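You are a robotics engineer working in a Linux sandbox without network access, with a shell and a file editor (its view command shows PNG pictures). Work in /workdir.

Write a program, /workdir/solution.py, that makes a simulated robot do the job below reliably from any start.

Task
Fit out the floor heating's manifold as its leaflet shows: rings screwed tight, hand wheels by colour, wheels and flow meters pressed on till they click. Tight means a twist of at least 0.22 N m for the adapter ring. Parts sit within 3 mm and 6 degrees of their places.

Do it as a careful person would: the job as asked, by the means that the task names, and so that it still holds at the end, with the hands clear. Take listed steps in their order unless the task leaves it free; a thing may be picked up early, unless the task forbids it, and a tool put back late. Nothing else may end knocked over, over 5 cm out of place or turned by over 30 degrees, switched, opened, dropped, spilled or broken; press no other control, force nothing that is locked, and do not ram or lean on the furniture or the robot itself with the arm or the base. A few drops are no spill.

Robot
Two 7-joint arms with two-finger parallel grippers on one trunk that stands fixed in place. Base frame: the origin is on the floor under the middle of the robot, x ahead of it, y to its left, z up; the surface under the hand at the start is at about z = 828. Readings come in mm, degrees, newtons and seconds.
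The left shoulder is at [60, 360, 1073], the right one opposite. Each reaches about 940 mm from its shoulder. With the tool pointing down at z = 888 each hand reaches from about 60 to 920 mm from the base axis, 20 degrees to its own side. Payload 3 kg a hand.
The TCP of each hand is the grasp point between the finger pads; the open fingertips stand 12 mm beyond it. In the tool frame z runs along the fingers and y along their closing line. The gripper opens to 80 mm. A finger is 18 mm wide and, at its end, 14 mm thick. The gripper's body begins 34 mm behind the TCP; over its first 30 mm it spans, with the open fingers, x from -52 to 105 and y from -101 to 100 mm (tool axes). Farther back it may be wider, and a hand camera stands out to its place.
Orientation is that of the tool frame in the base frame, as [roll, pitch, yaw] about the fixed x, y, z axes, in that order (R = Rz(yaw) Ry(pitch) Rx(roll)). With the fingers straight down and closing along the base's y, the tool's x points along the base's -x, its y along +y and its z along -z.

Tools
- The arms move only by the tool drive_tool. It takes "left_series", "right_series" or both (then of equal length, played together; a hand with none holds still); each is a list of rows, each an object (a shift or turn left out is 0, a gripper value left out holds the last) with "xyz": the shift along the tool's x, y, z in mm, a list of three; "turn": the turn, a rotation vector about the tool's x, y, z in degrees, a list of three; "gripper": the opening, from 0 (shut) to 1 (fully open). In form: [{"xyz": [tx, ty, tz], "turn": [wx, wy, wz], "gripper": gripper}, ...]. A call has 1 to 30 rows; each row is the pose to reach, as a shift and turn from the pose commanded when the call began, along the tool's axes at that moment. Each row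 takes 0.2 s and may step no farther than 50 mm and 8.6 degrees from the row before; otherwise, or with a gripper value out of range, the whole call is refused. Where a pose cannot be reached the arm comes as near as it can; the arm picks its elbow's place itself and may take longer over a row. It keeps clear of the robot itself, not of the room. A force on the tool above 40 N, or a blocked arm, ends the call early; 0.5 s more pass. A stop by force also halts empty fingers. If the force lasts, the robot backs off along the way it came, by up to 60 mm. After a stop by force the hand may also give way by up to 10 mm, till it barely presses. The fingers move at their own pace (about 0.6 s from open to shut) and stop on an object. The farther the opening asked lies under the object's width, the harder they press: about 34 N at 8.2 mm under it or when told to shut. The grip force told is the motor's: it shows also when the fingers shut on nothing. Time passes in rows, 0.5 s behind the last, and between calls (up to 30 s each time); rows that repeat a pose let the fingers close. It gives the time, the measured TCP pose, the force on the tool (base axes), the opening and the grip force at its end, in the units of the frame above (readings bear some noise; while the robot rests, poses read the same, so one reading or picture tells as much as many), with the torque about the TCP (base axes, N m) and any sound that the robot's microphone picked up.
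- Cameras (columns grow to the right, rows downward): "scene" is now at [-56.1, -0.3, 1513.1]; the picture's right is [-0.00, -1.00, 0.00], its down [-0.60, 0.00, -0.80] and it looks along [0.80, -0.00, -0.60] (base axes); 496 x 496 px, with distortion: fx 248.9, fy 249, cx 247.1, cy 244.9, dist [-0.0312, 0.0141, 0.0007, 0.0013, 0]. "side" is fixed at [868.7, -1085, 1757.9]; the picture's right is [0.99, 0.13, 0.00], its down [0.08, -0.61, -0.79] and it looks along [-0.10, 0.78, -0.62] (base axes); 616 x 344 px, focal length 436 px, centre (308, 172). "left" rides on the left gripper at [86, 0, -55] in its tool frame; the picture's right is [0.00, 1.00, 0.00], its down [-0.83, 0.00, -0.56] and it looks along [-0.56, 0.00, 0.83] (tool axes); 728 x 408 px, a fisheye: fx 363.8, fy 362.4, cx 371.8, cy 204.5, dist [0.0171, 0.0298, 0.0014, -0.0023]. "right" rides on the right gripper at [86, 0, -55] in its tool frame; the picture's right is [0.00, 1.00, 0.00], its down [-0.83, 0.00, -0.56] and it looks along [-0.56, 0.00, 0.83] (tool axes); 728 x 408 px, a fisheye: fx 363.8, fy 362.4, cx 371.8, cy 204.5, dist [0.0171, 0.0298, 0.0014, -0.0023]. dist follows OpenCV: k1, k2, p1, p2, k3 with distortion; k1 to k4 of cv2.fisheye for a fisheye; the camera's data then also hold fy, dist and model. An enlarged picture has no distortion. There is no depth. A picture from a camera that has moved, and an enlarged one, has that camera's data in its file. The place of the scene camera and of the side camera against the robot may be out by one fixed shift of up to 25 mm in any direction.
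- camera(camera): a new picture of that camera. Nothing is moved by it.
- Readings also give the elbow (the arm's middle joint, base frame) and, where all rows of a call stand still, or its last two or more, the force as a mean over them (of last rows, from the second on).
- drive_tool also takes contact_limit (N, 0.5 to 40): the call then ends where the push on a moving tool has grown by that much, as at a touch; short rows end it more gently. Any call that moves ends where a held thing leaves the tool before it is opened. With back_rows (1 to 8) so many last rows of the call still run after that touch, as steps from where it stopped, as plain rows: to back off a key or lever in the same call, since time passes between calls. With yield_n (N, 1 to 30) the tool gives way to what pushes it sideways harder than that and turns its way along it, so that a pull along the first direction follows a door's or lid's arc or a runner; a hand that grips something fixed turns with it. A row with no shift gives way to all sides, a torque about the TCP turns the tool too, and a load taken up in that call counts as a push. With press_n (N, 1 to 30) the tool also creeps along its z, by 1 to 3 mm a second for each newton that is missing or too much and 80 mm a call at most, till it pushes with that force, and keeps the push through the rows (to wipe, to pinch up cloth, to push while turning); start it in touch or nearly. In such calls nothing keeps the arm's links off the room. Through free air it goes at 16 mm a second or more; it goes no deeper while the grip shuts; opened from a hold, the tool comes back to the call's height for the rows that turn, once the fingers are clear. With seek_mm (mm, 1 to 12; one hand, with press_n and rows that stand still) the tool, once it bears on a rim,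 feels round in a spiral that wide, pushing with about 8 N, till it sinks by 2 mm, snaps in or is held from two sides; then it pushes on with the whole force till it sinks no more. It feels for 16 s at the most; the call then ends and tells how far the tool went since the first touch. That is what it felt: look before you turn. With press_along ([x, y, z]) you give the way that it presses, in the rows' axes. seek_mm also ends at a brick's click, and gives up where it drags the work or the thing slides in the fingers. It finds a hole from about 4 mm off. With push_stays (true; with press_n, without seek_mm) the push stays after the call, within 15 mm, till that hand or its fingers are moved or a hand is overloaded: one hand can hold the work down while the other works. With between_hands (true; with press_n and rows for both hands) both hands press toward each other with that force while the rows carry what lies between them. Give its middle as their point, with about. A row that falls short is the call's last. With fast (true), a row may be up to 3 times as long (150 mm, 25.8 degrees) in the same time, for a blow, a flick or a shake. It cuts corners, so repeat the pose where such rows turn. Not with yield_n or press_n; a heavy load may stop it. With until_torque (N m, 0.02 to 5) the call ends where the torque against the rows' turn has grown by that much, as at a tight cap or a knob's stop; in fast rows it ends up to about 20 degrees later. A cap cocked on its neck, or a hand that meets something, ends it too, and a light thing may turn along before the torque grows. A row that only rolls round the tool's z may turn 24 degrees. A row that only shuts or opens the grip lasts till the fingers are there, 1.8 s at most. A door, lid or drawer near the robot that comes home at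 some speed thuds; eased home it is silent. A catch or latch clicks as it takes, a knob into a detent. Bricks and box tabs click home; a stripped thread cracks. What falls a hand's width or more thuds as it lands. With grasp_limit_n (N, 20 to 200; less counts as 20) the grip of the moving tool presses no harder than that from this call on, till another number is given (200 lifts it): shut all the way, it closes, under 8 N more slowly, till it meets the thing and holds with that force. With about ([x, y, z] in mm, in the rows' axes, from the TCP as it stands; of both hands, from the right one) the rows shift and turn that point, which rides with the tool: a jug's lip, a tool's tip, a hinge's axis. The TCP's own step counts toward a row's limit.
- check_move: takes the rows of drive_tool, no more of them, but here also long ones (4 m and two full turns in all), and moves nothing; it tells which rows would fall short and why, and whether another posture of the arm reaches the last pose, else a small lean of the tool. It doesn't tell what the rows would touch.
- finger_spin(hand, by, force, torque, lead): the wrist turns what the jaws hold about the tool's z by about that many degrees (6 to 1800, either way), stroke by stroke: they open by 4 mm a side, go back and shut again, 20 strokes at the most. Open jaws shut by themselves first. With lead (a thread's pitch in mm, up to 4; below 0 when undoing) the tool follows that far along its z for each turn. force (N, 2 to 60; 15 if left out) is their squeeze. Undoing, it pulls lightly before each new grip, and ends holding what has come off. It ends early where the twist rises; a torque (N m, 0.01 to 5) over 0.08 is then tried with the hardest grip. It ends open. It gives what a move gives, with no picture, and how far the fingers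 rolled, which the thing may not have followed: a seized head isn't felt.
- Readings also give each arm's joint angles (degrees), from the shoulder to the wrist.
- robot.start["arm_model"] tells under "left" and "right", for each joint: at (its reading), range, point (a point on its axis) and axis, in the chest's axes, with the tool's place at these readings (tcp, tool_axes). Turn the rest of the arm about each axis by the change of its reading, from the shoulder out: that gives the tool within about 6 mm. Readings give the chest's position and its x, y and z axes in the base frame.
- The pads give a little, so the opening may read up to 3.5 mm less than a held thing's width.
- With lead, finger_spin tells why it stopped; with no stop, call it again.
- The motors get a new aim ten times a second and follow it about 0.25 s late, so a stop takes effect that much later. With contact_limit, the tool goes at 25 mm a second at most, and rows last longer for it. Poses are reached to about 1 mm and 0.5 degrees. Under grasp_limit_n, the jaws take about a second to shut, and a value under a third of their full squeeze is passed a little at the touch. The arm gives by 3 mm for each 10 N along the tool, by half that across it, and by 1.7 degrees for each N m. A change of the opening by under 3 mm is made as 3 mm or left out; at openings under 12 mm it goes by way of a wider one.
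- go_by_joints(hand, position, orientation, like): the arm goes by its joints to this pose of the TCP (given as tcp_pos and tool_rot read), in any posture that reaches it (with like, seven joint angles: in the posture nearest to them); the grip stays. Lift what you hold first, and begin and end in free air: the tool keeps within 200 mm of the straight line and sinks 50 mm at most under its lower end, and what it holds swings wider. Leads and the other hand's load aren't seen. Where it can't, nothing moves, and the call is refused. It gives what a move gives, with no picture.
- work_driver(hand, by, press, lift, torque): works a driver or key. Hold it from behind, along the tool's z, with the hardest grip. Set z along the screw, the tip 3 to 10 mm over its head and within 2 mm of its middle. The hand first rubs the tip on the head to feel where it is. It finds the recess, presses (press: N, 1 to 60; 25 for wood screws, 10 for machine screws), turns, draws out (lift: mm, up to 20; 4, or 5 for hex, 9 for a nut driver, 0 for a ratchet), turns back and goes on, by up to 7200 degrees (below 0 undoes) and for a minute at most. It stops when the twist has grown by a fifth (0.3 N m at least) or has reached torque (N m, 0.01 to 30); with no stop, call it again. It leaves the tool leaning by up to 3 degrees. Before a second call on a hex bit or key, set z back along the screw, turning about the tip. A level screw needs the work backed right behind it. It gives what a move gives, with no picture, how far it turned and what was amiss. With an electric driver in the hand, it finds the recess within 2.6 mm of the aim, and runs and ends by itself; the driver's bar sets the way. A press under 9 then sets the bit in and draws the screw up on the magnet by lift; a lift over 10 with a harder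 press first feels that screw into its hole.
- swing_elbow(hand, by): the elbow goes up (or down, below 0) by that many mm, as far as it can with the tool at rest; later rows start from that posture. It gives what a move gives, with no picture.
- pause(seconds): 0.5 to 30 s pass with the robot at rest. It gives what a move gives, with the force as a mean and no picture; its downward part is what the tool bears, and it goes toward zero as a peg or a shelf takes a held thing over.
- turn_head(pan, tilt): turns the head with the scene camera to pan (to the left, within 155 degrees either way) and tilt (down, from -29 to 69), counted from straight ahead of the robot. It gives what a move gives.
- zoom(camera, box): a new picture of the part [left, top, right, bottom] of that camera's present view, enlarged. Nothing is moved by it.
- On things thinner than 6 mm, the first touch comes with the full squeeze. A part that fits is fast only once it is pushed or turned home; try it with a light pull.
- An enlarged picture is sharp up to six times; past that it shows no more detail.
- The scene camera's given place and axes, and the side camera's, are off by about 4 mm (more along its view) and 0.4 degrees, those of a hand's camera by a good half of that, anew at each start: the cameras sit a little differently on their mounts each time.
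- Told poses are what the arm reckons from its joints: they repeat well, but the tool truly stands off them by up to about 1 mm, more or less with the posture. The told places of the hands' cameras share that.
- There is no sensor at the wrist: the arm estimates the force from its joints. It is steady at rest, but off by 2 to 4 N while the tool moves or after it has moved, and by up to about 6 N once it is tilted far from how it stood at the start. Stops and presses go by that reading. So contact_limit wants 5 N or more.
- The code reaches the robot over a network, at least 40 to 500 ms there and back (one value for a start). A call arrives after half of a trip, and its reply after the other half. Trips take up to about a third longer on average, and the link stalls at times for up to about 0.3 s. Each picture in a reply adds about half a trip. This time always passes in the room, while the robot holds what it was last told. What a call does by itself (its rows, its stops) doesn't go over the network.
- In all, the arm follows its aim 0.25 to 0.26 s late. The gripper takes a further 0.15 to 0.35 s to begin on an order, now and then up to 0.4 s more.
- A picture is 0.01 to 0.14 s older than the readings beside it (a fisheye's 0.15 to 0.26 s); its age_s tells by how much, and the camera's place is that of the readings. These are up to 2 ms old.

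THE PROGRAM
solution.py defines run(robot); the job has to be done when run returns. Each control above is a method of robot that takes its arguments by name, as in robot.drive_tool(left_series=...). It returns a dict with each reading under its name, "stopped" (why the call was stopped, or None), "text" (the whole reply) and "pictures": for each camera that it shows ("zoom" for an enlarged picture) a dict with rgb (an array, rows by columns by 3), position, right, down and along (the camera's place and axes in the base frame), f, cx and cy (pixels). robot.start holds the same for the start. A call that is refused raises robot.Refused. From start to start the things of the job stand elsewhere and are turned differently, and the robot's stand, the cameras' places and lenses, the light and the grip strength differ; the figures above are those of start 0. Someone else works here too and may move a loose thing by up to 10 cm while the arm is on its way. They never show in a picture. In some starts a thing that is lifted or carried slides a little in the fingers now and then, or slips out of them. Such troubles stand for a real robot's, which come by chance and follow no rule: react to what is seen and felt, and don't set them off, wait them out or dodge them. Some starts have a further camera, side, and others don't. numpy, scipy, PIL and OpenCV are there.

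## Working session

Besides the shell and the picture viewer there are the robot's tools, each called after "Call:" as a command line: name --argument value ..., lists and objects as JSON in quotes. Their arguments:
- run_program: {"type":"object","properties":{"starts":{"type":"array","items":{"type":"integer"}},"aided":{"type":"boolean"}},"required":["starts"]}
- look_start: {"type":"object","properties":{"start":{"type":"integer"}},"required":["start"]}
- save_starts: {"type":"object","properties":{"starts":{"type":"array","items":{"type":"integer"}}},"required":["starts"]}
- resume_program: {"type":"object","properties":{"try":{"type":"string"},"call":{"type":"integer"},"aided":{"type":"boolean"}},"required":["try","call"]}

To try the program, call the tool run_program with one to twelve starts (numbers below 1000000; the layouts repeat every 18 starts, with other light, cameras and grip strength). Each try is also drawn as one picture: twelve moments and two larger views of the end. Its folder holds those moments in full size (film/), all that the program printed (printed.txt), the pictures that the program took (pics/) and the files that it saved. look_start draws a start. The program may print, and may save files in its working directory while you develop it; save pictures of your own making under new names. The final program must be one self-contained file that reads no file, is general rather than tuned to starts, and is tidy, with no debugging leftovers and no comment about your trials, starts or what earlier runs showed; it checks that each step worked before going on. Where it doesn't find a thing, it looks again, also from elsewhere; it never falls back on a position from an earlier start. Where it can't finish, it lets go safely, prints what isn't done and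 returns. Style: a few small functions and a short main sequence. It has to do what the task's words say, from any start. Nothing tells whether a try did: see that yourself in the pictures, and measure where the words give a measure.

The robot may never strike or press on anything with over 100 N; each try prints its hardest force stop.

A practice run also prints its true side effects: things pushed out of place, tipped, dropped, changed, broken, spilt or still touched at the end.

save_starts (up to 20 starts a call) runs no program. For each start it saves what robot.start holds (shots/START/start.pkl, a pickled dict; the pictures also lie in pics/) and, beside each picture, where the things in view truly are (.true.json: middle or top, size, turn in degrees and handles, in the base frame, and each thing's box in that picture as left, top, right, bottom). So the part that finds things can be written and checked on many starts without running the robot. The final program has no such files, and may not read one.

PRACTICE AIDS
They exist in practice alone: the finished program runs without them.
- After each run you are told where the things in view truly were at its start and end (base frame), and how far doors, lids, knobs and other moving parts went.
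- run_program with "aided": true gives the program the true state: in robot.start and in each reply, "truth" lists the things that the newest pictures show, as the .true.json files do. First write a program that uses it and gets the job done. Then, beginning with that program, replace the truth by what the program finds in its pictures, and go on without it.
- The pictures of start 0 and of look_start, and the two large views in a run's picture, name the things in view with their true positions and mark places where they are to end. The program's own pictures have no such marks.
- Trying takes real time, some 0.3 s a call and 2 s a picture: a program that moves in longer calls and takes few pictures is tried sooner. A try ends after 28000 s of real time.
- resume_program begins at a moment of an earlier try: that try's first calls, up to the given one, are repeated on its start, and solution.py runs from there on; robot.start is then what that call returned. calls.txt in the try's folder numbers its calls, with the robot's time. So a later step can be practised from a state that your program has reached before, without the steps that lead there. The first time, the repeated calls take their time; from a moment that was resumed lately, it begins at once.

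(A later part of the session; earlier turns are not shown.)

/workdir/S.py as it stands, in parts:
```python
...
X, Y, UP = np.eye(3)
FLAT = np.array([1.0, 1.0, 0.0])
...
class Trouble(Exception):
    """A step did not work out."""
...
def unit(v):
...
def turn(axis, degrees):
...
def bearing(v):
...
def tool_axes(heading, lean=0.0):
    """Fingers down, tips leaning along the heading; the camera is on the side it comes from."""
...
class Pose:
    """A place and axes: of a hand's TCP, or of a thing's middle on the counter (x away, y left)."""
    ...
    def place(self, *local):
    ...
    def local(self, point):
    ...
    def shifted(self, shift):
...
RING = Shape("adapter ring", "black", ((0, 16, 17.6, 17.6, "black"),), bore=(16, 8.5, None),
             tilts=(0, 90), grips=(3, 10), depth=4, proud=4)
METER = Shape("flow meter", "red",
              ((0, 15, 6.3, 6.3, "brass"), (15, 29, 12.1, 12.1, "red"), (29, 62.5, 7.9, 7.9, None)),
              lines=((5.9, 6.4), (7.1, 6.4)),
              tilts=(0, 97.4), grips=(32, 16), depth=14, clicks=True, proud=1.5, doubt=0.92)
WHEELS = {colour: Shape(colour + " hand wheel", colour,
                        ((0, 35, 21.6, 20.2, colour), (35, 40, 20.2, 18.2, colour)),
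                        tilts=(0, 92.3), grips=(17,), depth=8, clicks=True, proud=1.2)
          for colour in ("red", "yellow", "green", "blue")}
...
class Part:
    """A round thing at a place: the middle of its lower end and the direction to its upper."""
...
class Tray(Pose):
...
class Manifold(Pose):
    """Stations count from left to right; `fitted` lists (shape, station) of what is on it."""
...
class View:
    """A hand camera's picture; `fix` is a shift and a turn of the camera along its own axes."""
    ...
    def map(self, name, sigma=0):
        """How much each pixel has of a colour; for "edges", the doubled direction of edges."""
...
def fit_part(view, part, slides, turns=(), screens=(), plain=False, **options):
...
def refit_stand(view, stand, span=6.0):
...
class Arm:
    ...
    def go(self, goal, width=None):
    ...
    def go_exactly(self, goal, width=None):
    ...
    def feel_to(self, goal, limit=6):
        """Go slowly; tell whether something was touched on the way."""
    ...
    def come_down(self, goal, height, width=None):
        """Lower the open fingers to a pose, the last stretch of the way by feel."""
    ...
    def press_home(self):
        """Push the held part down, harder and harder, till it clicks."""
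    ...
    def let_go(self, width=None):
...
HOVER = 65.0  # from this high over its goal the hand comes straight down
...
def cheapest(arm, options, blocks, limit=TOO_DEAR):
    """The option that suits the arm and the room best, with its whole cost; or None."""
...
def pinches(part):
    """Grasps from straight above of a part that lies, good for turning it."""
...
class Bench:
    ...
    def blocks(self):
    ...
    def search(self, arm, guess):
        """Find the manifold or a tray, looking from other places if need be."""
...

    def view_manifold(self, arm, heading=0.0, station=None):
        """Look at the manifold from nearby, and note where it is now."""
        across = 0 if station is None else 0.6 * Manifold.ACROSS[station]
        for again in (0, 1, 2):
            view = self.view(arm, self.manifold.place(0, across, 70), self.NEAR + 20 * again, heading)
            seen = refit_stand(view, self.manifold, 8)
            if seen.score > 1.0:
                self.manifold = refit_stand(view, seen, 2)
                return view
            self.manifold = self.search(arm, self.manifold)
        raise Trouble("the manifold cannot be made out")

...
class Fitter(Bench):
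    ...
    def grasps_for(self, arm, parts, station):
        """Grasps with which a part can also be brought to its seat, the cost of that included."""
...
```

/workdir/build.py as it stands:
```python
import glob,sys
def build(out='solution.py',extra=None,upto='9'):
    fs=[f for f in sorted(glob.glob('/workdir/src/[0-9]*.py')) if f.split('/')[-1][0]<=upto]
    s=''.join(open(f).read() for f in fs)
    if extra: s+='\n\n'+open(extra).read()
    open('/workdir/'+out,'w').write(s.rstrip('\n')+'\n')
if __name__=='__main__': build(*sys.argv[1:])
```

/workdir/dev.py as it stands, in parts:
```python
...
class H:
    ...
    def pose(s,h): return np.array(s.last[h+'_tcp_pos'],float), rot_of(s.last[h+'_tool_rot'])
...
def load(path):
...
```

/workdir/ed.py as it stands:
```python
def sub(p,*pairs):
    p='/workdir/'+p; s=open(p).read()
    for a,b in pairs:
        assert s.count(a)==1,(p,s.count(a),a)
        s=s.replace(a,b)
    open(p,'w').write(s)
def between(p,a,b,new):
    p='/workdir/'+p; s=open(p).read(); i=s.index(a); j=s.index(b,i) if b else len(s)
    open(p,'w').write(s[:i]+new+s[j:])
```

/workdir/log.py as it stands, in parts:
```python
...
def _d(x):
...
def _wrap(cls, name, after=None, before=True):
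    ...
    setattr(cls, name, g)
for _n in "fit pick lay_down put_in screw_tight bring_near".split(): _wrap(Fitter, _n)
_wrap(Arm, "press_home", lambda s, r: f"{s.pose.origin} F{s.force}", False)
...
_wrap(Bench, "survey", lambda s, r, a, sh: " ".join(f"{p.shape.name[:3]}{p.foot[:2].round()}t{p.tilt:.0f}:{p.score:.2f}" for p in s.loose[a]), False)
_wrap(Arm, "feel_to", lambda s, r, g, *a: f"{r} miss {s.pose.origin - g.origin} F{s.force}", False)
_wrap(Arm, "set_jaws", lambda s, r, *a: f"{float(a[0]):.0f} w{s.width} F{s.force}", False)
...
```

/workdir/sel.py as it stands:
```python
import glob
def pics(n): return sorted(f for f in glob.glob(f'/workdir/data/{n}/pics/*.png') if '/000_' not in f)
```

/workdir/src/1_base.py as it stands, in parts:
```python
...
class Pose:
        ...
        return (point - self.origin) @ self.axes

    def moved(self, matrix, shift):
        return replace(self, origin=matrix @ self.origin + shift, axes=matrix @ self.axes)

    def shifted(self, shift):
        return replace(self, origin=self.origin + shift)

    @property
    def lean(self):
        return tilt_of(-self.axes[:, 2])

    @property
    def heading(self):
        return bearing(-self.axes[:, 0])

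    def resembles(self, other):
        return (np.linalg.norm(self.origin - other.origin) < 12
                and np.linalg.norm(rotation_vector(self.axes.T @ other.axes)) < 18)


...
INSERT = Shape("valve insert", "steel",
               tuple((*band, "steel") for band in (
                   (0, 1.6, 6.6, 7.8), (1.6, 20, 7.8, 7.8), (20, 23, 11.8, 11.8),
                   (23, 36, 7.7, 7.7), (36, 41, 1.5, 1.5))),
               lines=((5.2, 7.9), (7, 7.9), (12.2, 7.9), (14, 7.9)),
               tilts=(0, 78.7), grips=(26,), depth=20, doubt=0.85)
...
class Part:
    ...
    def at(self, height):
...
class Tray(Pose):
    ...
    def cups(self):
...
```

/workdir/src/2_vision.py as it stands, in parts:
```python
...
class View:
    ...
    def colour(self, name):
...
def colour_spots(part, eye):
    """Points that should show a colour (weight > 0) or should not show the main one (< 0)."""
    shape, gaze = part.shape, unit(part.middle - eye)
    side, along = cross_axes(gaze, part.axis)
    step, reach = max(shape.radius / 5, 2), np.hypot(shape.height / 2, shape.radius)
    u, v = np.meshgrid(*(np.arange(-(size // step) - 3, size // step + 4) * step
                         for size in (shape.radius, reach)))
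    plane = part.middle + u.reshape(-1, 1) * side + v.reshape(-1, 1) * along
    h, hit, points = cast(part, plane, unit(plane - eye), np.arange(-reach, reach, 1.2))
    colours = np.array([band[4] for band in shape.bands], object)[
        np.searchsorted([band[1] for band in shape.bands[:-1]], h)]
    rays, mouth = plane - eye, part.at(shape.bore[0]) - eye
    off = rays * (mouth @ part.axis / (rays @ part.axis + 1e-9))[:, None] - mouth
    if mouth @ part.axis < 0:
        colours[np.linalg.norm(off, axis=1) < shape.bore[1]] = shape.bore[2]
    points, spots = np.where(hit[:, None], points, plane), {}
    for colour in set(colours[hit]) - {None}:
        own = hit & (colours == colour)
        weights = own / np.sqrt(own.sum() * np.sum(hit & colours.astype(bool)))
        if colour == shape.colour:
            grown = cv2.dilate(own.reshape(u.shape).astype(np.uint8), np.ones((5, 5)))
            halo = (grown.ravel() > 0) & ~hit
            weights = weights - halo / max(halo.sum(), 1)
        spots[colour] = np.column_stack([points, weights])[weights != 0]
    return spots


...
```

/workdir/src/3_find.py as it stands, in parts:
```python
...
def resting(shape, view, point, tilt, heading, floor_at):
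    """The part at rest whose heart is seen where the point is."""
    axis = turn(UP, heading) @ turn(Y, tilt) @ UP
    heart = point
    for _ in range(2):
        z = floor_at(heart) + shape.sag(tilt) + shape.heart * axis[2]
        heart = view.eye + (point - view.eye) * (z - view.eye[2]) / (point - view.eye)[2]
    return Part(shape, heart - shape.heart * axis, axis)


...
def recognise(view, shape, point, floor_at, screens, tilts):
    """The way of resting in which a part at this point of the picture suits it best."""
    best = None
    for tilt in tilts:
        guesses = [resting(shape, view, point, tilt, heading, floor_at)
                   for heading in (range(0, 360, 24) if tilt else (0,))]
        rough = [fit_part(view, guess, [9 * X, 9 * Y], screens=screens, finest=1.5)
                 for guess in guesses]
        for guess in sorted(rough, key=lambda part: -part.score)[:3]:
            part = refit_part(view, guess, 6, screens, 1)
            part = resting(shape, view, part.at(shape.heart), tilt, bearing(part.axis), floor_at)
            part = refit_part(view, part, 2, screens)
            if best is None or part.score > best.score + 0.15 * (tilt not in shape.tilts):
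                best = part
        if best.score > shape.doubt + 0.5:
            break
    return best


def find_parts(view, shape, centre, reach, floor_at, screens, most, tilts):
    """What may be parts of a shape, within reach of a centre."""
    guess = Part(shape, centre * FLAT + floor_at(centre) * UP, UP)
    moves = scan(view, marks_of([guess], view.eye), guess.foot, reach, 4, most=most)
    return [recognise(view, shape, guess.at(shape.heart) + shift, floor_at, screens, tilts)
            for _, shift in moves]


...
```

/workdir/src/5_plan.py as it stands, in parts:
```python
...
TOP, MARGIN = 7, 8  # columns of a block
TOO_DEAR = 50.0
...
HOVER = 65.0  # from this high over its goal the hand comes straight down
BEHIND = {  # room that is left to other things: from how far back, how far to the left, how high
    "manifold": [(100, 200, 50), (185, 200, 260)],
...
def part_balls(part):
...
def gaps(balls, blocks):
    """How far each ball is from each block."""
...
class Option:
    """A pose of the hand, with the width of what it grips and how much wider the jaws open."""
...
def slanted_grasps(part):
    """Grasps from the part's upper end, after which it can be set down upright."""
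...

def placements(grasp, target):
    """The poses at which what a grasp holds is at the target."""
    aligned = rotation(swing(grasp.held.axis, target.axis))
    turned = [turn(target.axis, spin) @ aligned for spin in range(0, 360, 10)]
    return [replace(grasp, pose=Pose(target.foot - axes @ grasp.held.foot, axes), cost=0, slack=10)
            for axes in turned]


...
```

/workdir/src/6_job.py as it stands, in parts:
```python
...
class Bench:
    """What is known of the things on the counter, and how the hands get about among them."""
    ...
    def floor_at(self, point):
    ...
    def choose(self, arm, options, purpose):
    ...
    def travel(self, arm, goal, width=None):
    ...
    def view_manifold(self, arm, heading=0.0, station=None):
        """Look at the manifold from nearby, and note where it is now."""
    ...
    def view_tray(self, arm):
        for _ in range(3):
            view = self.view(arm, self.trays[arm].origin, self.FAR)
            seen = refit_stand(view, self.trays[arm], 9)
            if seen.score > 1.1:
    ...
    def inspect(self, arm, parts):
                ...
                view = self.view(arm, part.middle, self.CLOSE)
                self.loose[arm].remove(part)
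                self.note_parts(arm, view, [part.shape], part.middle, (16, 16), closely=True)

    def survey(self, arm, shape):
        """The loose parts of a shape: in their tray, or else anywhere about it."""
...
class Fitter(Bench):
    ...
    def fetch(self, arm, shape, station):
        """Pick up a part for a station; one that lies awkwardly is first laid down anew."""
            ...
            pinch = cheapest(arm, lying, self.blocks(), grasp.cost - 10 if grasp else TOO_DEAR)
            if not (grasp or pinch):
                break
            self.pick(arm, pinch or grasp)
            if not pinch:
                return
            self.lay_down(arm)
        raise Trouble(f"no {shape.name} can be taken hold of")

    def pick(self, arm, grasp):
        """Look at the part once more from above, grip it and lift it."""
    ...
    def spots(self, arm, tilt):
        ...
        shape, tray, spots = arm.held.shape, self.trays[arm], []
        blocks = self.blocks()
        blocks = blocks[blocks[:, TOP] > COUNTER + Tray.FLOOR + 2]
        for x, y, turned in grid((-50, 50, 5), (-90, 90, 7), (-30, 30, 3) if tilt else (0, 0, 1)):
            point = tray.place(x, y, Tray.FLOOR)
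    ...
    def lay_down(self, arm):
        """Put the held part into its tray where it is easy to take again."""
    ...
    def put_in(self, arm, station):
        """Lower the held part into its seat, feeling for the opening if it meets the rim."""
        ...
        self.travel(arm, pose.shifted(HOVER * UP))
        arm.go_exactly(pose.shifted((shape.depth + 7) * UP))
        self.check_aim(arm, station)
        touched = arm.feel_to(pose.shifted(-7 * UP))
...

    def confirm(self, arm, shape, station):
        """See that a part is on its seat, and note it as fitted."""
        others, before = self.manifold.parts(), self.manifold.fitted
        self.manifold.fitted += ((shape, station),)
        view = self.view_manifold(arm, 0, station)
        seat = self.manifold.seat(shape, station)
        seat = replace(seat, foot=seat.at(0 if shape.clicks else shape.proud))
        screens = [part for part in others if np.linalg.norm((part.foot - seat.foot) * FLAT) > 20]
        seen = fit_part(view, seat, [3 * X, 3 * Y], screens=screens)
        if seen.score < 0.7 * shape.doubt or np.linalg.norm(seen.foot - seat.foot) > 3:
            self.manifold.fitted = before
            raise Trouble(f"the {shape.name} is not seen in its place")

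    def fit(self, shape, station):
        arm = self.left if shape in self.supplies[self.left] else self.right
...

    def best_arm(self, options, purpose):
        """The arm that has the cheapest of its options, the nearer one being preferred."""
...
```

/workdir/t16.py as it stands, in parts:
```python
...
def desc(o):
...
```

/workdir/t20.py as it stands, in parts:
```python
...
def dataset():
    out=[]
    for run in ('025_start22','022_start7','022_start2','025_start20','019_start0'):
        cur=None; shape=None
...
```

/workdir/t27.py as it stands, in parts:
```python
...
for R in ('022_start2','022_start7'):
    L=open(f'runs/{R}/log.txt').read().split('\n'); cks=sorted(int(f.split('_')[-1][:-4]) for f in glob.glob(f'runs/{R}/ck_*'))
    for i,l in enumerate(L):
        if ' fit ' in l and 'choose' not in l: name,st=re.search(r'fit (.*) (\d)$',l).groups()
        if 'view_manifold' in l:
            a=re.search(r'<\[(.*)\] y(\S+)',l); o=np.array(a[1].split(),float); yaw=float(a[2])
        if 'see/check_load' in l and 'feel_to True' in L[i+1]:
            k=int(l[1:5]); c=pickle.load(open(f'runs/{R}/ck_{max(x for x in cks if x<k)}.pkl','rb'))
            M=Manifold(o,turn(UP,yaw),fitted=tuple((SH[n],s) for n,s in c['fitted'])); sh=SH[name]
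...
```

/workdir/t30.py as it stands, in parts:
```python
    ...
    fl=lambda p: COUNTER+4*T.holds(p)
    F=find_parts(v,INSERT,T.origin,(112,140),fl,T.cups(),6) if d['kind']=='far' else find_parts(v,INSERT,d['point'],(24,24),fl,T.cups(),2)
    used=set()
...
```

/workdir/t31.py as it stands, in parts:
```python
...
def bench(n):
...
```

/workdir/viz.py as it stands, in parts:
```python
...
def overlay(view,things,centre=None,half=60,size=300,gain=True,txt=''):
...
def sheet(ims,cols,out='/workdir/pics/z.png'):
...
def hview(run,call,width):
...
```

View /workdir/pics/z.png

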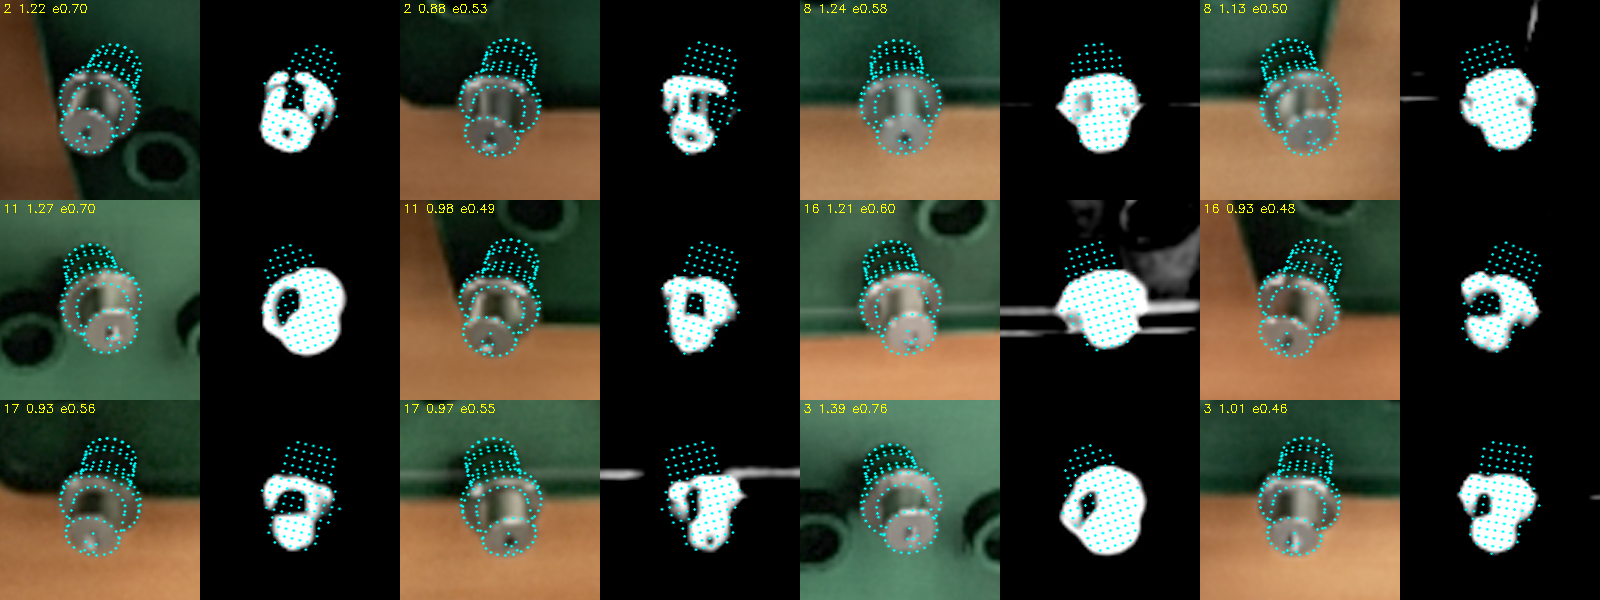

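```bash
cd /workdir && grep -n "heart\|band\[4\]" src/*.py && python3 - <<'E'
from ed import *
sub('src/1_base.py',('''               tuple((*band, "steel") for band in (
                   (0, 1.6, 6.6, 7.8), (1.6, 20, 7.8, 7.8), (20, 23, 11.8, 11.8),
                   (23, 36, 7.7, 7.7), (36, 41, 1.5, 1.5))),''','''               ((0, 1.6, 6.6, 7.8, "mirror"), (1.6, 20, 7.8, 7.8, "mirror"),
                (20, 23, 11.8, 11.8, "steel"), (23, 36, 7.7, 7.7, "steel"), (36, 41, 1.5, 1.5, "steel")),'''),
('''    @property
    def heart(self):
        """The height of the middle of its main colour."""
        return np.mean([band[:2] for band in self.bands if band[4] == self.colour])
''','''    def colours(self, tilt):
        """The bands' colours. One that mirrors looks like the floor as long as it stands."""
        mirrored = self.colour if tilt > 20 else None
        return np.array([mirrored if band[4] == "mirror" else band[4] for band in self.bands], object)

    def heart(self, tilt):
        """The height of the middle of its main colour."""
        return np.mean([band[:2] for band, colour in zip(self.bands, self.colours(tilt))
                        if colour == self.colour])
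'''))
sub('src/2_vision.py',('''    colours = np.array([band[4] for band in shape.bands], object)[
        np.searchsorted([band[1] for band in shape.bands[:-1]], h)]
''','''    colours = shape.colours(part.tilt)[np.searchsorted([band[1] for band in shape.bands[:-1]], h)]
'''))
sub('src/3_find.py',('shape.heart * axis[2]','shape.heart(tilt) * axis[2]'),('heart - shape.heart * axis','heart - shape.heart(tilt) * axis'),
('part.at(shape.heart)','part.at(shape.heart(tilt))'),('guess.at(shape.heart)','guess.at(shape.heart(0))'))
sub('src/6_job.py',('(16, 16)','(20, 20)'))
sub('t30.py',("T.cups(),6)","T.cups(),6,INSERT.tilts)"),("(24,24),fl,T.cups(),2)","(20,20),fl,T.cups(),2,INSERT.tilts+Bench.PROPPED)"))
E
(python3 t30.py far &  sleep 2; python3 t30.py near; wait);(python3 t31.py 0 1 2 3 4 5 6 7 8 > o1.txt & sleep 2; python3 t31.py 9 10 11 12 13 14 15 16 17 > o2.txt; wait); cat o1.txt o2.txt | cut -c1-36
```

```text
src/1_base.py:131:    def heart(self):
src/1_base.py:133:        return np.mean([band[:2] for band in self.bands if band[4] == self.colour])
src/2_vision.py:149:    colours = np.array([band[4] for band in shape.bands], object)[
src/3_find.py:22:    """The part at rest whose heart is seen where the point is."""
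src/3_find.py:24:    heart = point
src/3_find.py:26:        z = floor_at(heart) + shape.sag(tilt) + shape.heart * axis[2]
src/3_find.py:27:        heart = view.eye + (point - view.eye) * (z - view.eye[2]) / (point - view.eye)[2]
src/3_find.py:28:    return Part(shape, heart - shape.heart * axis, axis)
src/3_find.py:57:            part = resting(shape, view, part.at(shape.heart), tilt, bearing(part.axis), floor_at)
src/3_find.py:70:    return [recognise(view, shape, guess.at(shape.heart) + shift, floor_at, screens, tilts)
stand 66 ok 66.0 scores ok [1.12 1.17 1.19 1.19 1.2  1.2 ] 1.48 bad []
lying 72 ok 67.0 scores ok [0.68 0.8  0.81 0.81 0.81 0.82] 0.96 bad [0.86 0.94 0.95 1.06 1.15]
lean 6 ok 0.0 scores ok [] 0.95 bad [0.65 0.82 0.9  1.   1.06 1.1 ]
false [0.72 0.67 0.67 0.67 0.67 0.59 0.47 0.46] t 22.8022243976593
stand 15 ok 15.0 scores ok [1.41 1.42 1.53 1.54 1.54 1.54] 1.55 bad []
lying 30 ok 29.0 scores ok [0.96 0.97 1.03 1.06 1.06 1.07] 1.14 bad [1.14]
lean 3 ok 3.0 scores ok [1.03 1.3  1.31] 1.3 bad []
false [] t 33.33196043968201
0 val 1.60 1.57 1.45 1.26 ada 2.05 1
1 val 1.52 1.49 1.43 1.33 ada 2.02 2
2 val 1.43 1.39 1.34 1.01 ada 2.08 2
3 val 1.52 1.54 1.51 1.21 ada 2.10 2
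4 val 1.66 1.55 1.41 1.29 ada 2.03 2
5 val 1.66 1.79 1.29 1.19 ada 2.14 2
6 val 1.50 1.36 1.41 1.27 ada 2.06 2
7 val 1.59 1.52 1.36 1.39 ada 2.05 2
8 val 1.52 1.52 1.42 1.33 ada 1.90 1
9 val 1.73 1.53 1.49 1.37 ada 2.07 2
10 val 1.57 1.45 1.31 1.18 ada 2.07 
11 val 1.52 1.44 1.39 1.15 ada 2.12 
12 val 1.58 1.44 1.49 1.32 ada 2.01 
13 val 1.64 1.57 1.50 1.37 ada 1.97 
14 val 1.86 1.63 1.38 1.22 ada 2.08 
15 val 1.61 1.54 1.52 1.41 ada 2.09 
16 val 1.36 1.37 1.38 1.09 ada 2.16 
17 val 1.80 1.42 1.07 1.12 ada 2.07 
```

```bash
cd /workdir && cat > t33.py <<'E'
from t31 import *
A=pickle.load(open('lying_all.pkl','rb'))
for n in map(int,sys.argv[1:]):
    j,P=bench(n); L=j.left
    for d in A:
        if d['n']!=n or d['i'] not in (1,8): continue
        v=View(d['pic'],d['fix']); j.trays[L]=T=refit_stand(v,Tray(*d['tray'],name='green tray'),9)
        parts=[]
        for c,t,b in d['lab']:
            ax=turn(UP,b or 0)@turn(Y,t+.5*(t>5))@UP; parts.append(Part(INSERT,c-20.5*ax,ax))
        rings=[Part(RING,np.array(t['centre'])-8*UP,UP) for t in d['truth'] if 'ring' in t['name']]
        j.loose[L]=parts+rings
        for p in parts:
            if p.tilt<20: continue
            t0=time.time()
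            g=cheapest(L,j.grasps_for(L,[p],1),j.blocks()); pin=cheapest(L,pinches(p),j.blocks())
            print(n,d['i'],T.local(p.middle).round(),f't{p.tilt:.0f} b{bearing(p.axis):.0f}',desc(g),pin and f'{pin.cost:.1f} span{pin.span:.0f}',round(time.time()-t0,1),flush=True)
E
(python3 t33.py 1 5 7 > o1.txt & sleep 2; python3 t33.py 10 11 15 > o2.txt; wait); cat o1.txt o2.txt
```

```text
1 1 [ 2. 21. 16.] t78 b69 12.1(h61,s51) 3.0 span41 0.3
1 1 [ 13. 115.  16.] t78 b176 NONE None 0.3
1 1 [-34. -68.  16.] t78 b180 NONE 3.5 span41 0.3
1 1 [ 73. -48.  16.] t78 b92 NONE 6.7 span41 0.3
1 8 [-11.  23.  16.] t78 b69 17.3(h69,s51) 3.0 span41 0.3
1 8 [  8. 115.  16.] t78 b168 NONE None 0.3
1 8 [-42. -67.  16.] t78 b174 NONE 3.5 span41 0.3
1 8 [ 61. -46.  16.] t78 b88 NONE 5.7 span16 0.3
5 1 [-65.  71.  16.] t78 b24 NONE 5.8 span16 0.3
5 1 [ 61. -66.  16.] t78 b-174 NONE 20.8 span16 0.3
5 1 [-40.   1.  16.] t78 b141 NONE 7.9 span41 0.3
5 8 [  63. -115.   16.] t78 b-179 NONE 27.0 span16 0.3
5 8 [-65.  71.  16.] t78 b24 NONE 6.5 span16 0.3
5 8 [ 63. -53.  16.] t78 b172 35.3(h-16,s-51) 3.1 span16 0.3
5 8 [-41.   1.  16.] t78 b141 NONE 5.7 span41 0.3
7 8 [ 31. -58.  16.] t78 b-139 11.2(h-131,s51) 17.4 span15 0.4
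7 8 [ 16. -23.  16.] t78 b11 NONE 6.3 span16 0.4
10 1 [ 24. -78.  16.] t78 b57 34.6(h49,s51) 10.3 span41 0.2
10 1 [48. -1. 16.] t78 b179 NONE 10.7 span41 0.2
10 8 [-37.  40.  20.] t63 b-164 7.0(h-164,s24) 16.2 span15 0.3
10 8 [ 23. -78.  16.] t78 b57 8.1(h49,s51) 10.2 span41 0.2
10 8 [48. -1. 16.] t78 b179 17.3(h179,s45) 10.7 span41 0.2
10 8 [-21.  -3.  16.] t78 b124 6.6(h134,s45) 32.3 span15 0.2
11 1 [-3. 17. 16.] t78 b-144 NONE 3.1 span16 0.2
11 1 [-20.  -9.  16.] t78 b178 40.3(h7,s-51) 47.0 span15 0.3
11 8 [-3. 16. 16.] t78 b-144 NONE 3.1 span16 0.2
11 8 [-20. -10.  16.] t78 b178 40.3(h7,s-51) 47.0 span15 0.3
11 8 [  52. -117.   20.] t63 b-153 NONE 10.7 span41 0.3
11 8 [  7. -73.  16.] t78 b84 4.7(h84,s45) 2.3 span15 0.3
15 1 [-19.  -8.  16.] t78 b172 42.2(h-8,s-51) 3.0 span16 0.2
15 8 [34. 99. 25.] t33 b-24 1.6(h-24,s24) 2.6 span15 0.6
15 8 [-15.  -8.  16.] t78 b172 41.1(h-8,s-45) 5.0 span41 0.2
15 8 [33. 12. 16.] t78 b-177 8.4(h11,s-51) 5.1 span15 0.2
```

```bash
cd /workdir && cat > t34.py <<'E'
from viz import *
import re
SH={s.name:s for s in (INSERT,RING,METER,*WHEELS.values())}
res={}; ims=[]
def score(v,M,sh,st):
    seat=M.seat(sh,st); seat=replace(seat,foot=seat.at(0 if sh.clicks else sh.proud))
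    return fit_part(v,seat,[1.5*X,1.5*Y],screens=M.parts())
for R in ('022_start2','022_start7','025_start22','028_start26','028_start32','025_start20'):
    L=open(f'runs/{R}/log.txt').read().split('\n'); cks=sorted(int(f.split('_')[-1][:-4]) for f in glob.glob(f'runs/{R}/ck_*'))
    for i,l in enumerate(L):
        if ' fit ' in l and 'choose' not in l: name,st=re.search(r'fit (.*) (\d)$',l).groups(); st=int(st)
        if 'view_manifold' in l:
            a=re.search(r'<\[(.*)\] y(\S+)',l); o=np.array(a[1].split(),float); yaw=float(a[2])
        if 'see/confirm' in l:
            k=int(l[1:5]); c=pickle.load(open(f'runs/{R}/ck_{max(x for x in cks if x<k)}.pkl','rb'))
            M=Manifold(o,turn(UP,yaw),fitted=tuple((SH[n],s) for n,s in c['fitted'])); sh=SH[name]
            try: v,h=hview(R,k,80)
            except KeyError: continue
            p=score(v,M,sh,st); key=name.split()[-1]
            res.setdefault((key,1),[]).append(p.score)
            if sh is INSERT: ims.append(overlay(v,[p],p.middle,30,160,txt=f'{R[4:]} {k}\n{p.score:.2f}'))
            M=replace(M,fitted=M.fitted+((sh,st),))
            for s2 in range(4):
                if not any(s==s2 and x.name.split()[-1]==key for x,s in M.fitted):
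                    res.setdefault((key,0),[]).append(score(v,M,sh,s2).score)
for k in sorted(res): print(k,np.sort(res[k]))
sheet(ims,10)
E
python3 t34.py
```

```text
Traceback (most recent call last):
  File "/workdir/t34.py", line 11, in <module>
    if ' fit ' in l and 'choose' not in l: name,st=re.search(r'fit (.*) (\d)$',l).groups(); st=int(st)
                                                   ^^^^^^^^^^^^^^^^^^^^^^^^^^^^^^^^^^^^^
AttributeError: 'NoneType' object has no attribute 'groups'
```

View /workdir/pics/z.png

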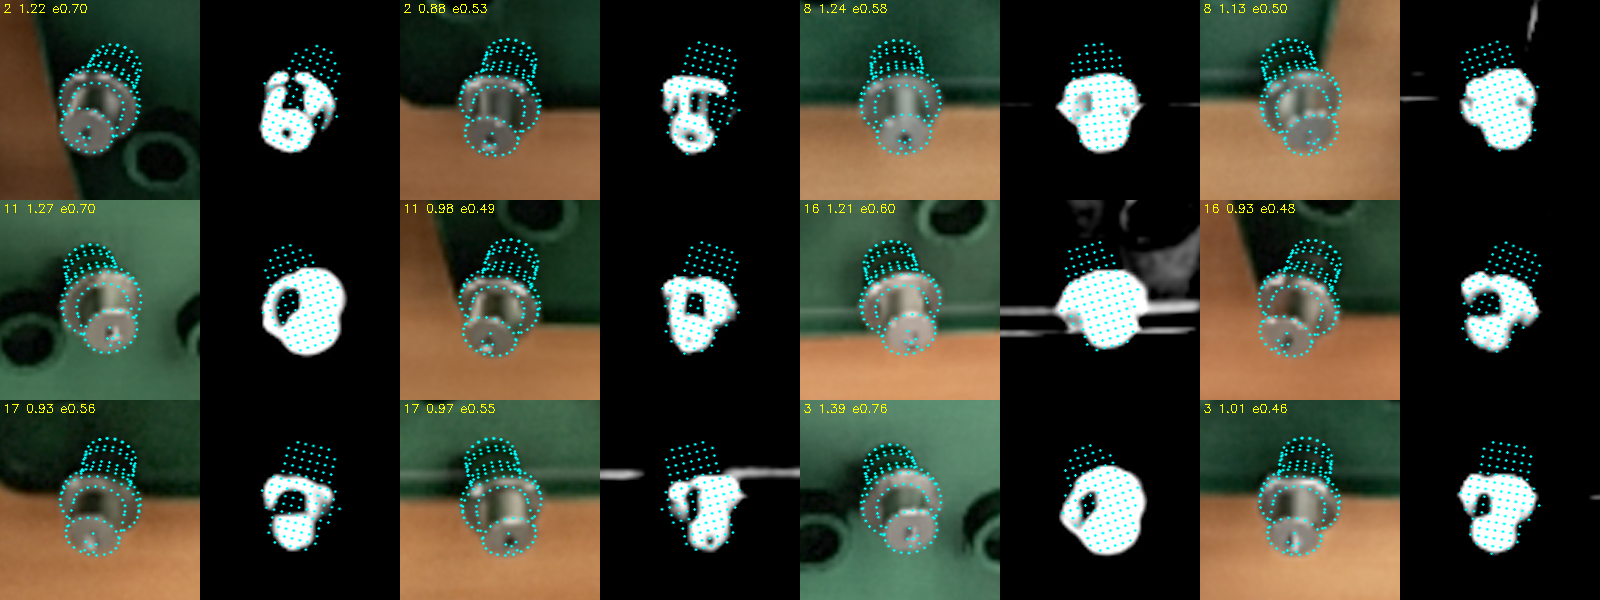

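```bash
cd /workdir && sed -i "s/if ' fit ' in l and 'choose' not in l:/if '] fit ' in l:/" t34.py && python3 t34.py
```

```text
('insert', 0) [0.29 0.32 0.34 0.35 0.36 0.36 0.37 0.38 0.38 0.38 0.38 0.38 0.38 0.38 0.39 0.39 0.4  0.41 0.41 0.41 0.41 0.41 0.41 0.42 0.42 0.43 0.44 0.44 0.45 0.45 0.46 0.46 0.46]
('insert', 1) [1.08 1.12 1.12 1.16 1.21 1.22 1.23 1.27 1.29 1.29 1.29 1.3  1.31 1.36 1.4  1.42 1.42 1.45 1.49]
('meter', 0) [0.09 0.11 0.12 0.2  0.21 0.21 0.21 0.22 0.22 0.23 0.26 0.29]
('meter', 1) [1.82 1.84 1.89 1.9  1.9  1.9  1.92]
('ring', 0) [-0.09 -0.06 -0.05 -0.02 -0.01 -0.01 -0.   -0.    0.    0.01  0.01  0.02  0.02  0.03  0.04  0.07  0.08  0.08]
('ring', 1) [1.49 1.5  1.52 1.53 1.54 1.55 1.55 1.56 1.6  1.6  1.63 1.64]
('wheel', 0) [-0.    0.03  0.03  0.07  0.07  0.08  0.08  0.08  0.08  0.11  0.11  0.12]
('wheel', 1) [1.53 1.69 1.71 1.75 1.76 1.83 1.86 1.86]
```

View /workdir/pics/z.png

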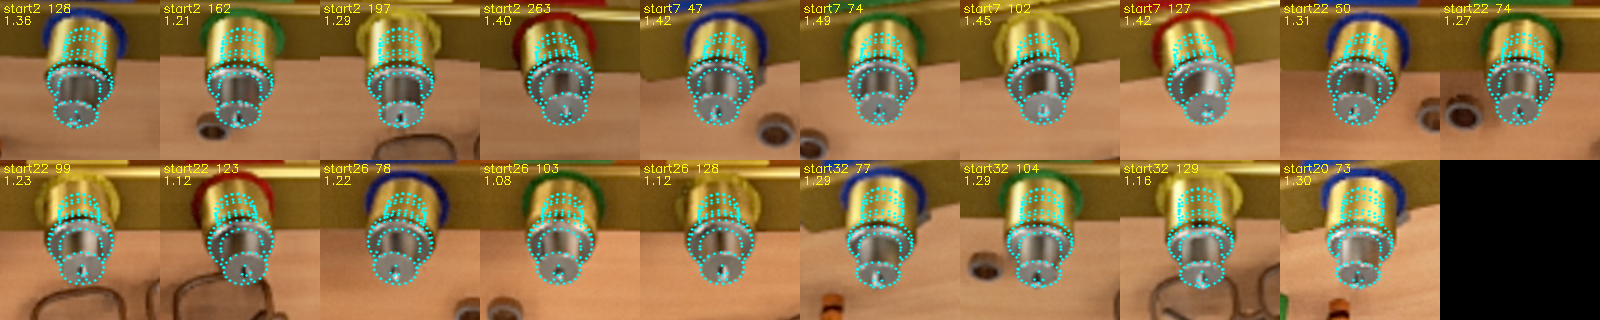

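```bash
cd /workdir && python3 - <<'E'
from ed import *
between('src/6_job.py','    def confirm(','    def fit(','''    def confirm(self, arm, shape, station):
        """See that a part is on its seat, from one side or another, and note it as fitted."""
        screens, before = self.manifold.parts, self.manifold.fitted
        for heading in (0, 30, -30):
            view = self.view_manifold(arm, heading, station)
            seat = self.manifold.seat(shape, station)
            seat = replace(seat, foot=seat.at(0 if shape.clicks else shape.proud))
            if fit_part(view, seat, [1.5 * X, 1.5 * Y], screens=self.manifold.parts()).score > 0.75:
                self.manifold.fitted += ((shape, station),)
                return
        raise Trouble(f"the {shape.name} is not seen in its place")

''')
sub('src/6_job.py',('''        screens, before = self.manifold.parts, self.manifold.fitted
''',''),
('''        arm.go_exactly(pose.shifted((shape.depth + 7) * UP))
''','''        arm.come_down(pose.shifted((shape.depth + 7) * UP), HOVER - shape.depth - 7)
'''))
E
grep -n "confirm\|view_manifold" runs/025_start22/log.txt | sed -n 1,70p | cut -c1-150
```

```text
2:[   7   17] view_manifold <[695.6  77.7 828. ] y-0.2 s1.68>
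5:[  16   34] view_manifold <[697.6  78.1 828. ] y0.2 s2.03>
19:[  39   67]     view_manifold <[699.1  77.3 828. ] y-0.1 s1.97>
26:[  50   81]   view_manifold <[698.4  78.9 828. ] y0.2 s1.88>
27:[  50   81]   see/confirm d[-0.5  0.2  0. ] turn 0.0 s0.91
37:[  65  103]     view_manifold <[698.7  79.1 828. ] y0.1 s1.86>
44:[  74  115]   view_manifold <[698.5  78.8 828. ] y0.1 s1.86>
45:[  74  115]   see/confirm d[-0.5  1.   0. ] turn 0.0 s0.96
55:[  89  136]     view_manifold <[698.3  79.2 828. ] y0.2 s1.86>
62:[  99  149]   view_manifold <[698.  79. 828.] y0.1 s1.83>
63:[  99  149]   see/confirm d[0.1 0.3 0. ] turn 0.0 s1.00
73:[ 112  170]     view_manifold <[698.4  79.1 828. ] y0.3 s1.76>
80:[ 123  184]   view_manifold <[698.3  78.8 828. ] y0.2 s1.75>
81:[ 123  184]   see/confirm d[ 0.2 -0.7  0. ] turn 0.0 s0.86
91:[ 136  204]     view_manifold <[698.4  79.1 828. ] y0.2 s1.77>
99:[ 147  230]   view_manifold <[696.1  78.9 828. ] y-0.5 s1.70>
100:[ 147  230]   see/confirm d[ 1.4 -0.2  0. ] turn 0.0 s1.54
110:[ 162  253]     view_manifold <[696.2  79.8 828. ] y-0.3 s1.69>
117:[ 173  266]   view_manifold <[696.6  79.5 828. ] y-0.4 s1.70>
118:[ 173  266]   see/confirm d[ 0.  -0.1  0. ] turn 0.0 s1.49
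128:[ 186  287]     view_manifold <[696.3  79.9 828. ] y-0.4 s1.64>
136:[ 198  303]   view_manifold <[696.5  80.1 828. ] y-0.1 s1.62>
137:[ 198  303]   see/confirm d[-0.2 -0.2  0. ] turn 0.0 s1.49
147:[ 209  321]     view_manifold <[696.6  79.5 828. ] y-0.3 s1.57>
154:[ 220  334]   view_manifold <[696.1  80.2 828. ] y-0.1 s1.59>
155:[ 220  334]   see/confirm d[-0.1  0.1  0. ] turn 0.0 s1.51
159:[ 222  336]   view_manifold <[696.2  79.8 828. ] y-0.0 s1.58>
167:[ 265  423]   view_manifold <[695.7  79.7 828. ] y-0.3 s1.65>
175:[ 307  512]   view_manifold <[696.4  80.3 828. ] y-0.4 s1.74>
183:[ 351  604]   view_manifold <[697.1  80.  828. ] y-1.0 s1.69>
197:[ 402  704]     view_manifold <[695.2  78.8 828. ] y-1.3 s1.28>
210:[ 418  740]   view_manifold <[695.2  79.2 828. ] y-1.3 s1.60>
211:[ 418  740]   see/confirm d[-0.9 -0.2  0. ] turn 0.0 s1.70
221:[ 433  763]     view_manifold <[695.1  79.4 828. ] y-1.4 s1.38>
236:[ 452  786]   view_manifold <[695.1  79.8 828. ] y-1.4 s1.75>
237:[ 452  786]   see/confirm d[-0.2 -0.1  0. ] turn 0.0 s1.52
247:[ 464  804]     view_manifold <[695.8  79.3 828. ] y-1.4 s1.37>
261:[ 482  825]   view_manifold <[695.9  78.7 828. ] y-1.3 s1.83>
262:[ 482  825]   see/confirm d[-0.8  0.2  0. ] turn 0.0 s1.77
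272:[ 497  848]     view_manifold <[696.3  79.2 828. ] y-1.5 s1.11>
285:[ 514  867]   view_manifold <[696.2  79.1 828. ] y-1.6 s1.80>
286:[ 514  867]   see/confirm d[-0.3  0.2  0. ] turn 0.0 s1.89
306:[ 552  928]     view_manifold <[694.9  79.6 828. ] y-1.2 s1.53>
319:[ 569  953]   view_manifold <[694.3  79.3 828. ] y-1.3 s1.76>
320:[ 569  953]   see/confirm d[0.2 0.1 0. ] turn 0.0 s1.56
340:[ 607 1024]     view_manifold <[695.3  79.2 828. ] y-1.3 s1.50>
354:[ 625 1051]   view_manifold <[695.5  79.4 828. ] y-1.2 s1.74>
355:[ 625 1051]   see/confirm d[-0.1  0.2  0. ] turn 0.0 s1.88
375:[ 663 1119]     view_manifold <[695.7  79.1 828. ] y-1.3 s1.57>
383:[ 670 1131]     view_manifold <[695.5  79.5 828. ] y-1.3 s1.56>
397:[ 688 1159]   view_manifold <[695.9  79.9 828. ] y-1.2 s1.72>
398:[ 688 1159]   see/confirm d[-0.1  0.2  0. ] turn 0.0 s1.88
418:[ 724 1218]     view_manifold <[695.7  79.2 828. ] y-1.3 s1.22>
```

```bash
cd /workdir && python3 - <<'E'
from ed import *
between('src/6_job.py','    def confirm(','    def best_arm(','''    def confirm(self, arm, shape, station):
        """See, from one side or another, that the part last fitted is on its seat."""
        for heading in (0, 30, -30):
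            view = self.view_manifold(arm, heading, station)
            *others, seat = self.manifold.parts()
            seat = replace(seat, foot=seat.at(0 if shape.clicks else shape.proud))
            if fit_part(view, seat, [1.5 * X, 1.5 * Y], screens=others).score > 0.75:
                return
        self.manifold.fitted = self.manifold.fitted[:-1]
        raise Trouble(f"the {shape.name} is not seen in its place")

    def fit(self, shape, station):
        arm = self.left if shape in self.supplies[self.left] else self.right
        if (shape, station) not in self.manifold.fitted:
            if arm.held and not arm.attempts_left:
                self.lay_down(arm)
            if not arm.held:
                self.fetch(arm, shape, station)
            arm.attempts_left -= 1
            self.put_in(arm, station)
            if shape.clicks:
                arm.press_home()
            self.manifold.fitted += ((shape, station),)
            arm.let_go()
        self.confirm(arm, shape, station)

''')
sub('src/6_job.py',('''        for _ in range(3):
            parts = self.survey(arm, shape)''','''        for _ in range(4):
            parts = self.survey(arm, shape)'''),
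('''            if not (grasp or pinch):
                break
            self.pick(arm, pinch or grasp)
            if not pinch:
                return
            self.lay_down(arm)
        raise Trouble(f"no {shape.name} can be taken hold of")
''','''            if pinch:
                self.pick(arm, pinch)
                self.lay_down(arm)
            elif grasp:
                return self.pick(arm, grasp)
            else:
                self.nudge(arm, parts[0])
        raise Trouble(f"no {shape.name} can be taken hold of")

    def nudge(self, arm, part):
        """Push a part that is hemmed in to where the fingers have room for it."""
        blocks = self.blocks()
        self.loose[arm].remove(part)
        others, options = self.blocks(), []
        walls = others[others[:, TOP] > self.floor_at(part.middle) + 2]
        for heading in range(0, 360, 30):
            way = turn(UP, heading) @ X
            stages = [replace(part, foot=part.foot + share * NUDGE * way) for share in (0.5, 1)]
            if all(gaps(part_balls(stage), walls).min() > -2 for stage in stages):
                later = cheapest(arm, slanted_grasps(stages[1]) + pinches(stages[1]), others)
                options += shoves(part, way, later.cost / 2 if later else TOO_DEAR / 2)
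        self.loose[arm].append(part)
        pose = self.choose(arm, options, f"push the {part.shape.name} free").pose
        way = unit((part.middle - pose.place(0, 0, 12)) * FLAT)
        self.travel(arm, pose.shifted(HOVER * UP), 0)
        arm.come_down(pose, 45)
        arm.feel_to(pose.shifted((NUDGE + 5) * way), 8)
        arm.go(arm.pose.shifted(HOVER * UP))
'''),
('''        blocks = self.blocks()
        self.loose[arm].remove(part)
        others, options''','''        self.loose[arm].remove(part)
        others, options'''))
sub('src/5_plan.py',('def placements(','''def shoves(part, way, cost):
    """Poses of the shut fingers just behind a part that is to be pushed along a way."""
    behind = np.max(part_balls(part) @ [*-way, 1]) + part.middle @ way + 5
    options = []
    for turned, lean, rise in itertools.product((0, 90, 180, 270), (0, 20), (-4, 0, 4)):
        axes = tool_axes(bearing(way) + turned, lean)
        tips = part.middle - (behind + (14.5 if turned % 180 else 9.5)) * way + rise * UP
        options.append(Option(Pose(tips - 12 * axes[:, 2], axes), cost + (rise + 4) / 2))
    return options


def placements('''),('BEHIND = {','NUDGE = 28.0  # how far a part is pushed to free it\nBEHIND = {'))
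sub('log.py',('"fit pick lay_down','"fit pick nudge lay_down'),
('''_wrap(Arm, "feel_to"''','''_wrap(Bench, "inspect", lambda s, r, a, ps: " ".join(_d(p) for p in s.loose[a] if ps and p.shape is ps[0].shape and p not in ps), False)
_wrap(Arm, "feel_to"'''))
E
cat >> t33.py <<'E'
            if not(g or pin) or (pin and pin.cost>20):
                class Stop(Exception): pass
                def tr(arm,pose,w): print('   nudge',pose.lean,pose.heading,(pose.place(0,0,12)-HOVER*UP-p.middle).round(),round(time.time()-t0,1)); raise Stop
                j.travel=tr
                try: j.nudge(L,p)
                except Stop: pass
                except Trouble as e: print(e)
E
(python3 t33.py 1 5 7 > o1.txt & sleep 2; python3 t33.py 10 11 15 > o2.txt; wait); cat o1.txt o2.txt | grep -B1 "nudge\|room"
```

```text
1 1 [ 13. 115.  16.] t78 b176 NONE None 0.3
   nudge 0.0 89.99999999999999 [ 0. 23.  0.] 0.5
--
1 8 [  8. 115.  16.] t78 b168 NONE None 0.3
   nudge 19.999999999999993 89.99999999999999 [ 0. 25.  4.] 0.6
--
5 1 [ 61. -66.  16.] t78 b-174 NONE 20.8 span16 0.3
   nudge 19.999999999999993 30.00000000000003 [34. 20.  4.] 0.6
--
5 8 [  63. -115.   16.] t78 b-179 NONE 27.0 span16 0.3
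   nudge 0.0 -1.4033418597069752e-14 [41.  0.  4.] 0.4
--
10 8 [-21.  -3.  16.] t78 b124 6.6(h134,s45) 32.3 span15 0.2
   nudge 0.0 -90.00000000000001 [-35.   0.  -4.] 0.6
--
11 1 [-20.  -9.  16.] t78 b178 40.3(h7,s-51) 47.0 span15 0.2
   nudge 19.999999999999993 59.99999999999997 [-35.  20.   4.] 0.6
--
11 8 [-20. -10.  16.] t78 b178 40.3(h7,s-51) 47.0 span15 0.3
   nudge 19.999999999999993 59.99999999999997 [-35.  20.   4.] 0.6
```

```bash
cd /workdir && echo '{}' > opt.json && python3 build.py solution.py log.py && python3 -c "import solution"
```

```text
(no output)
```

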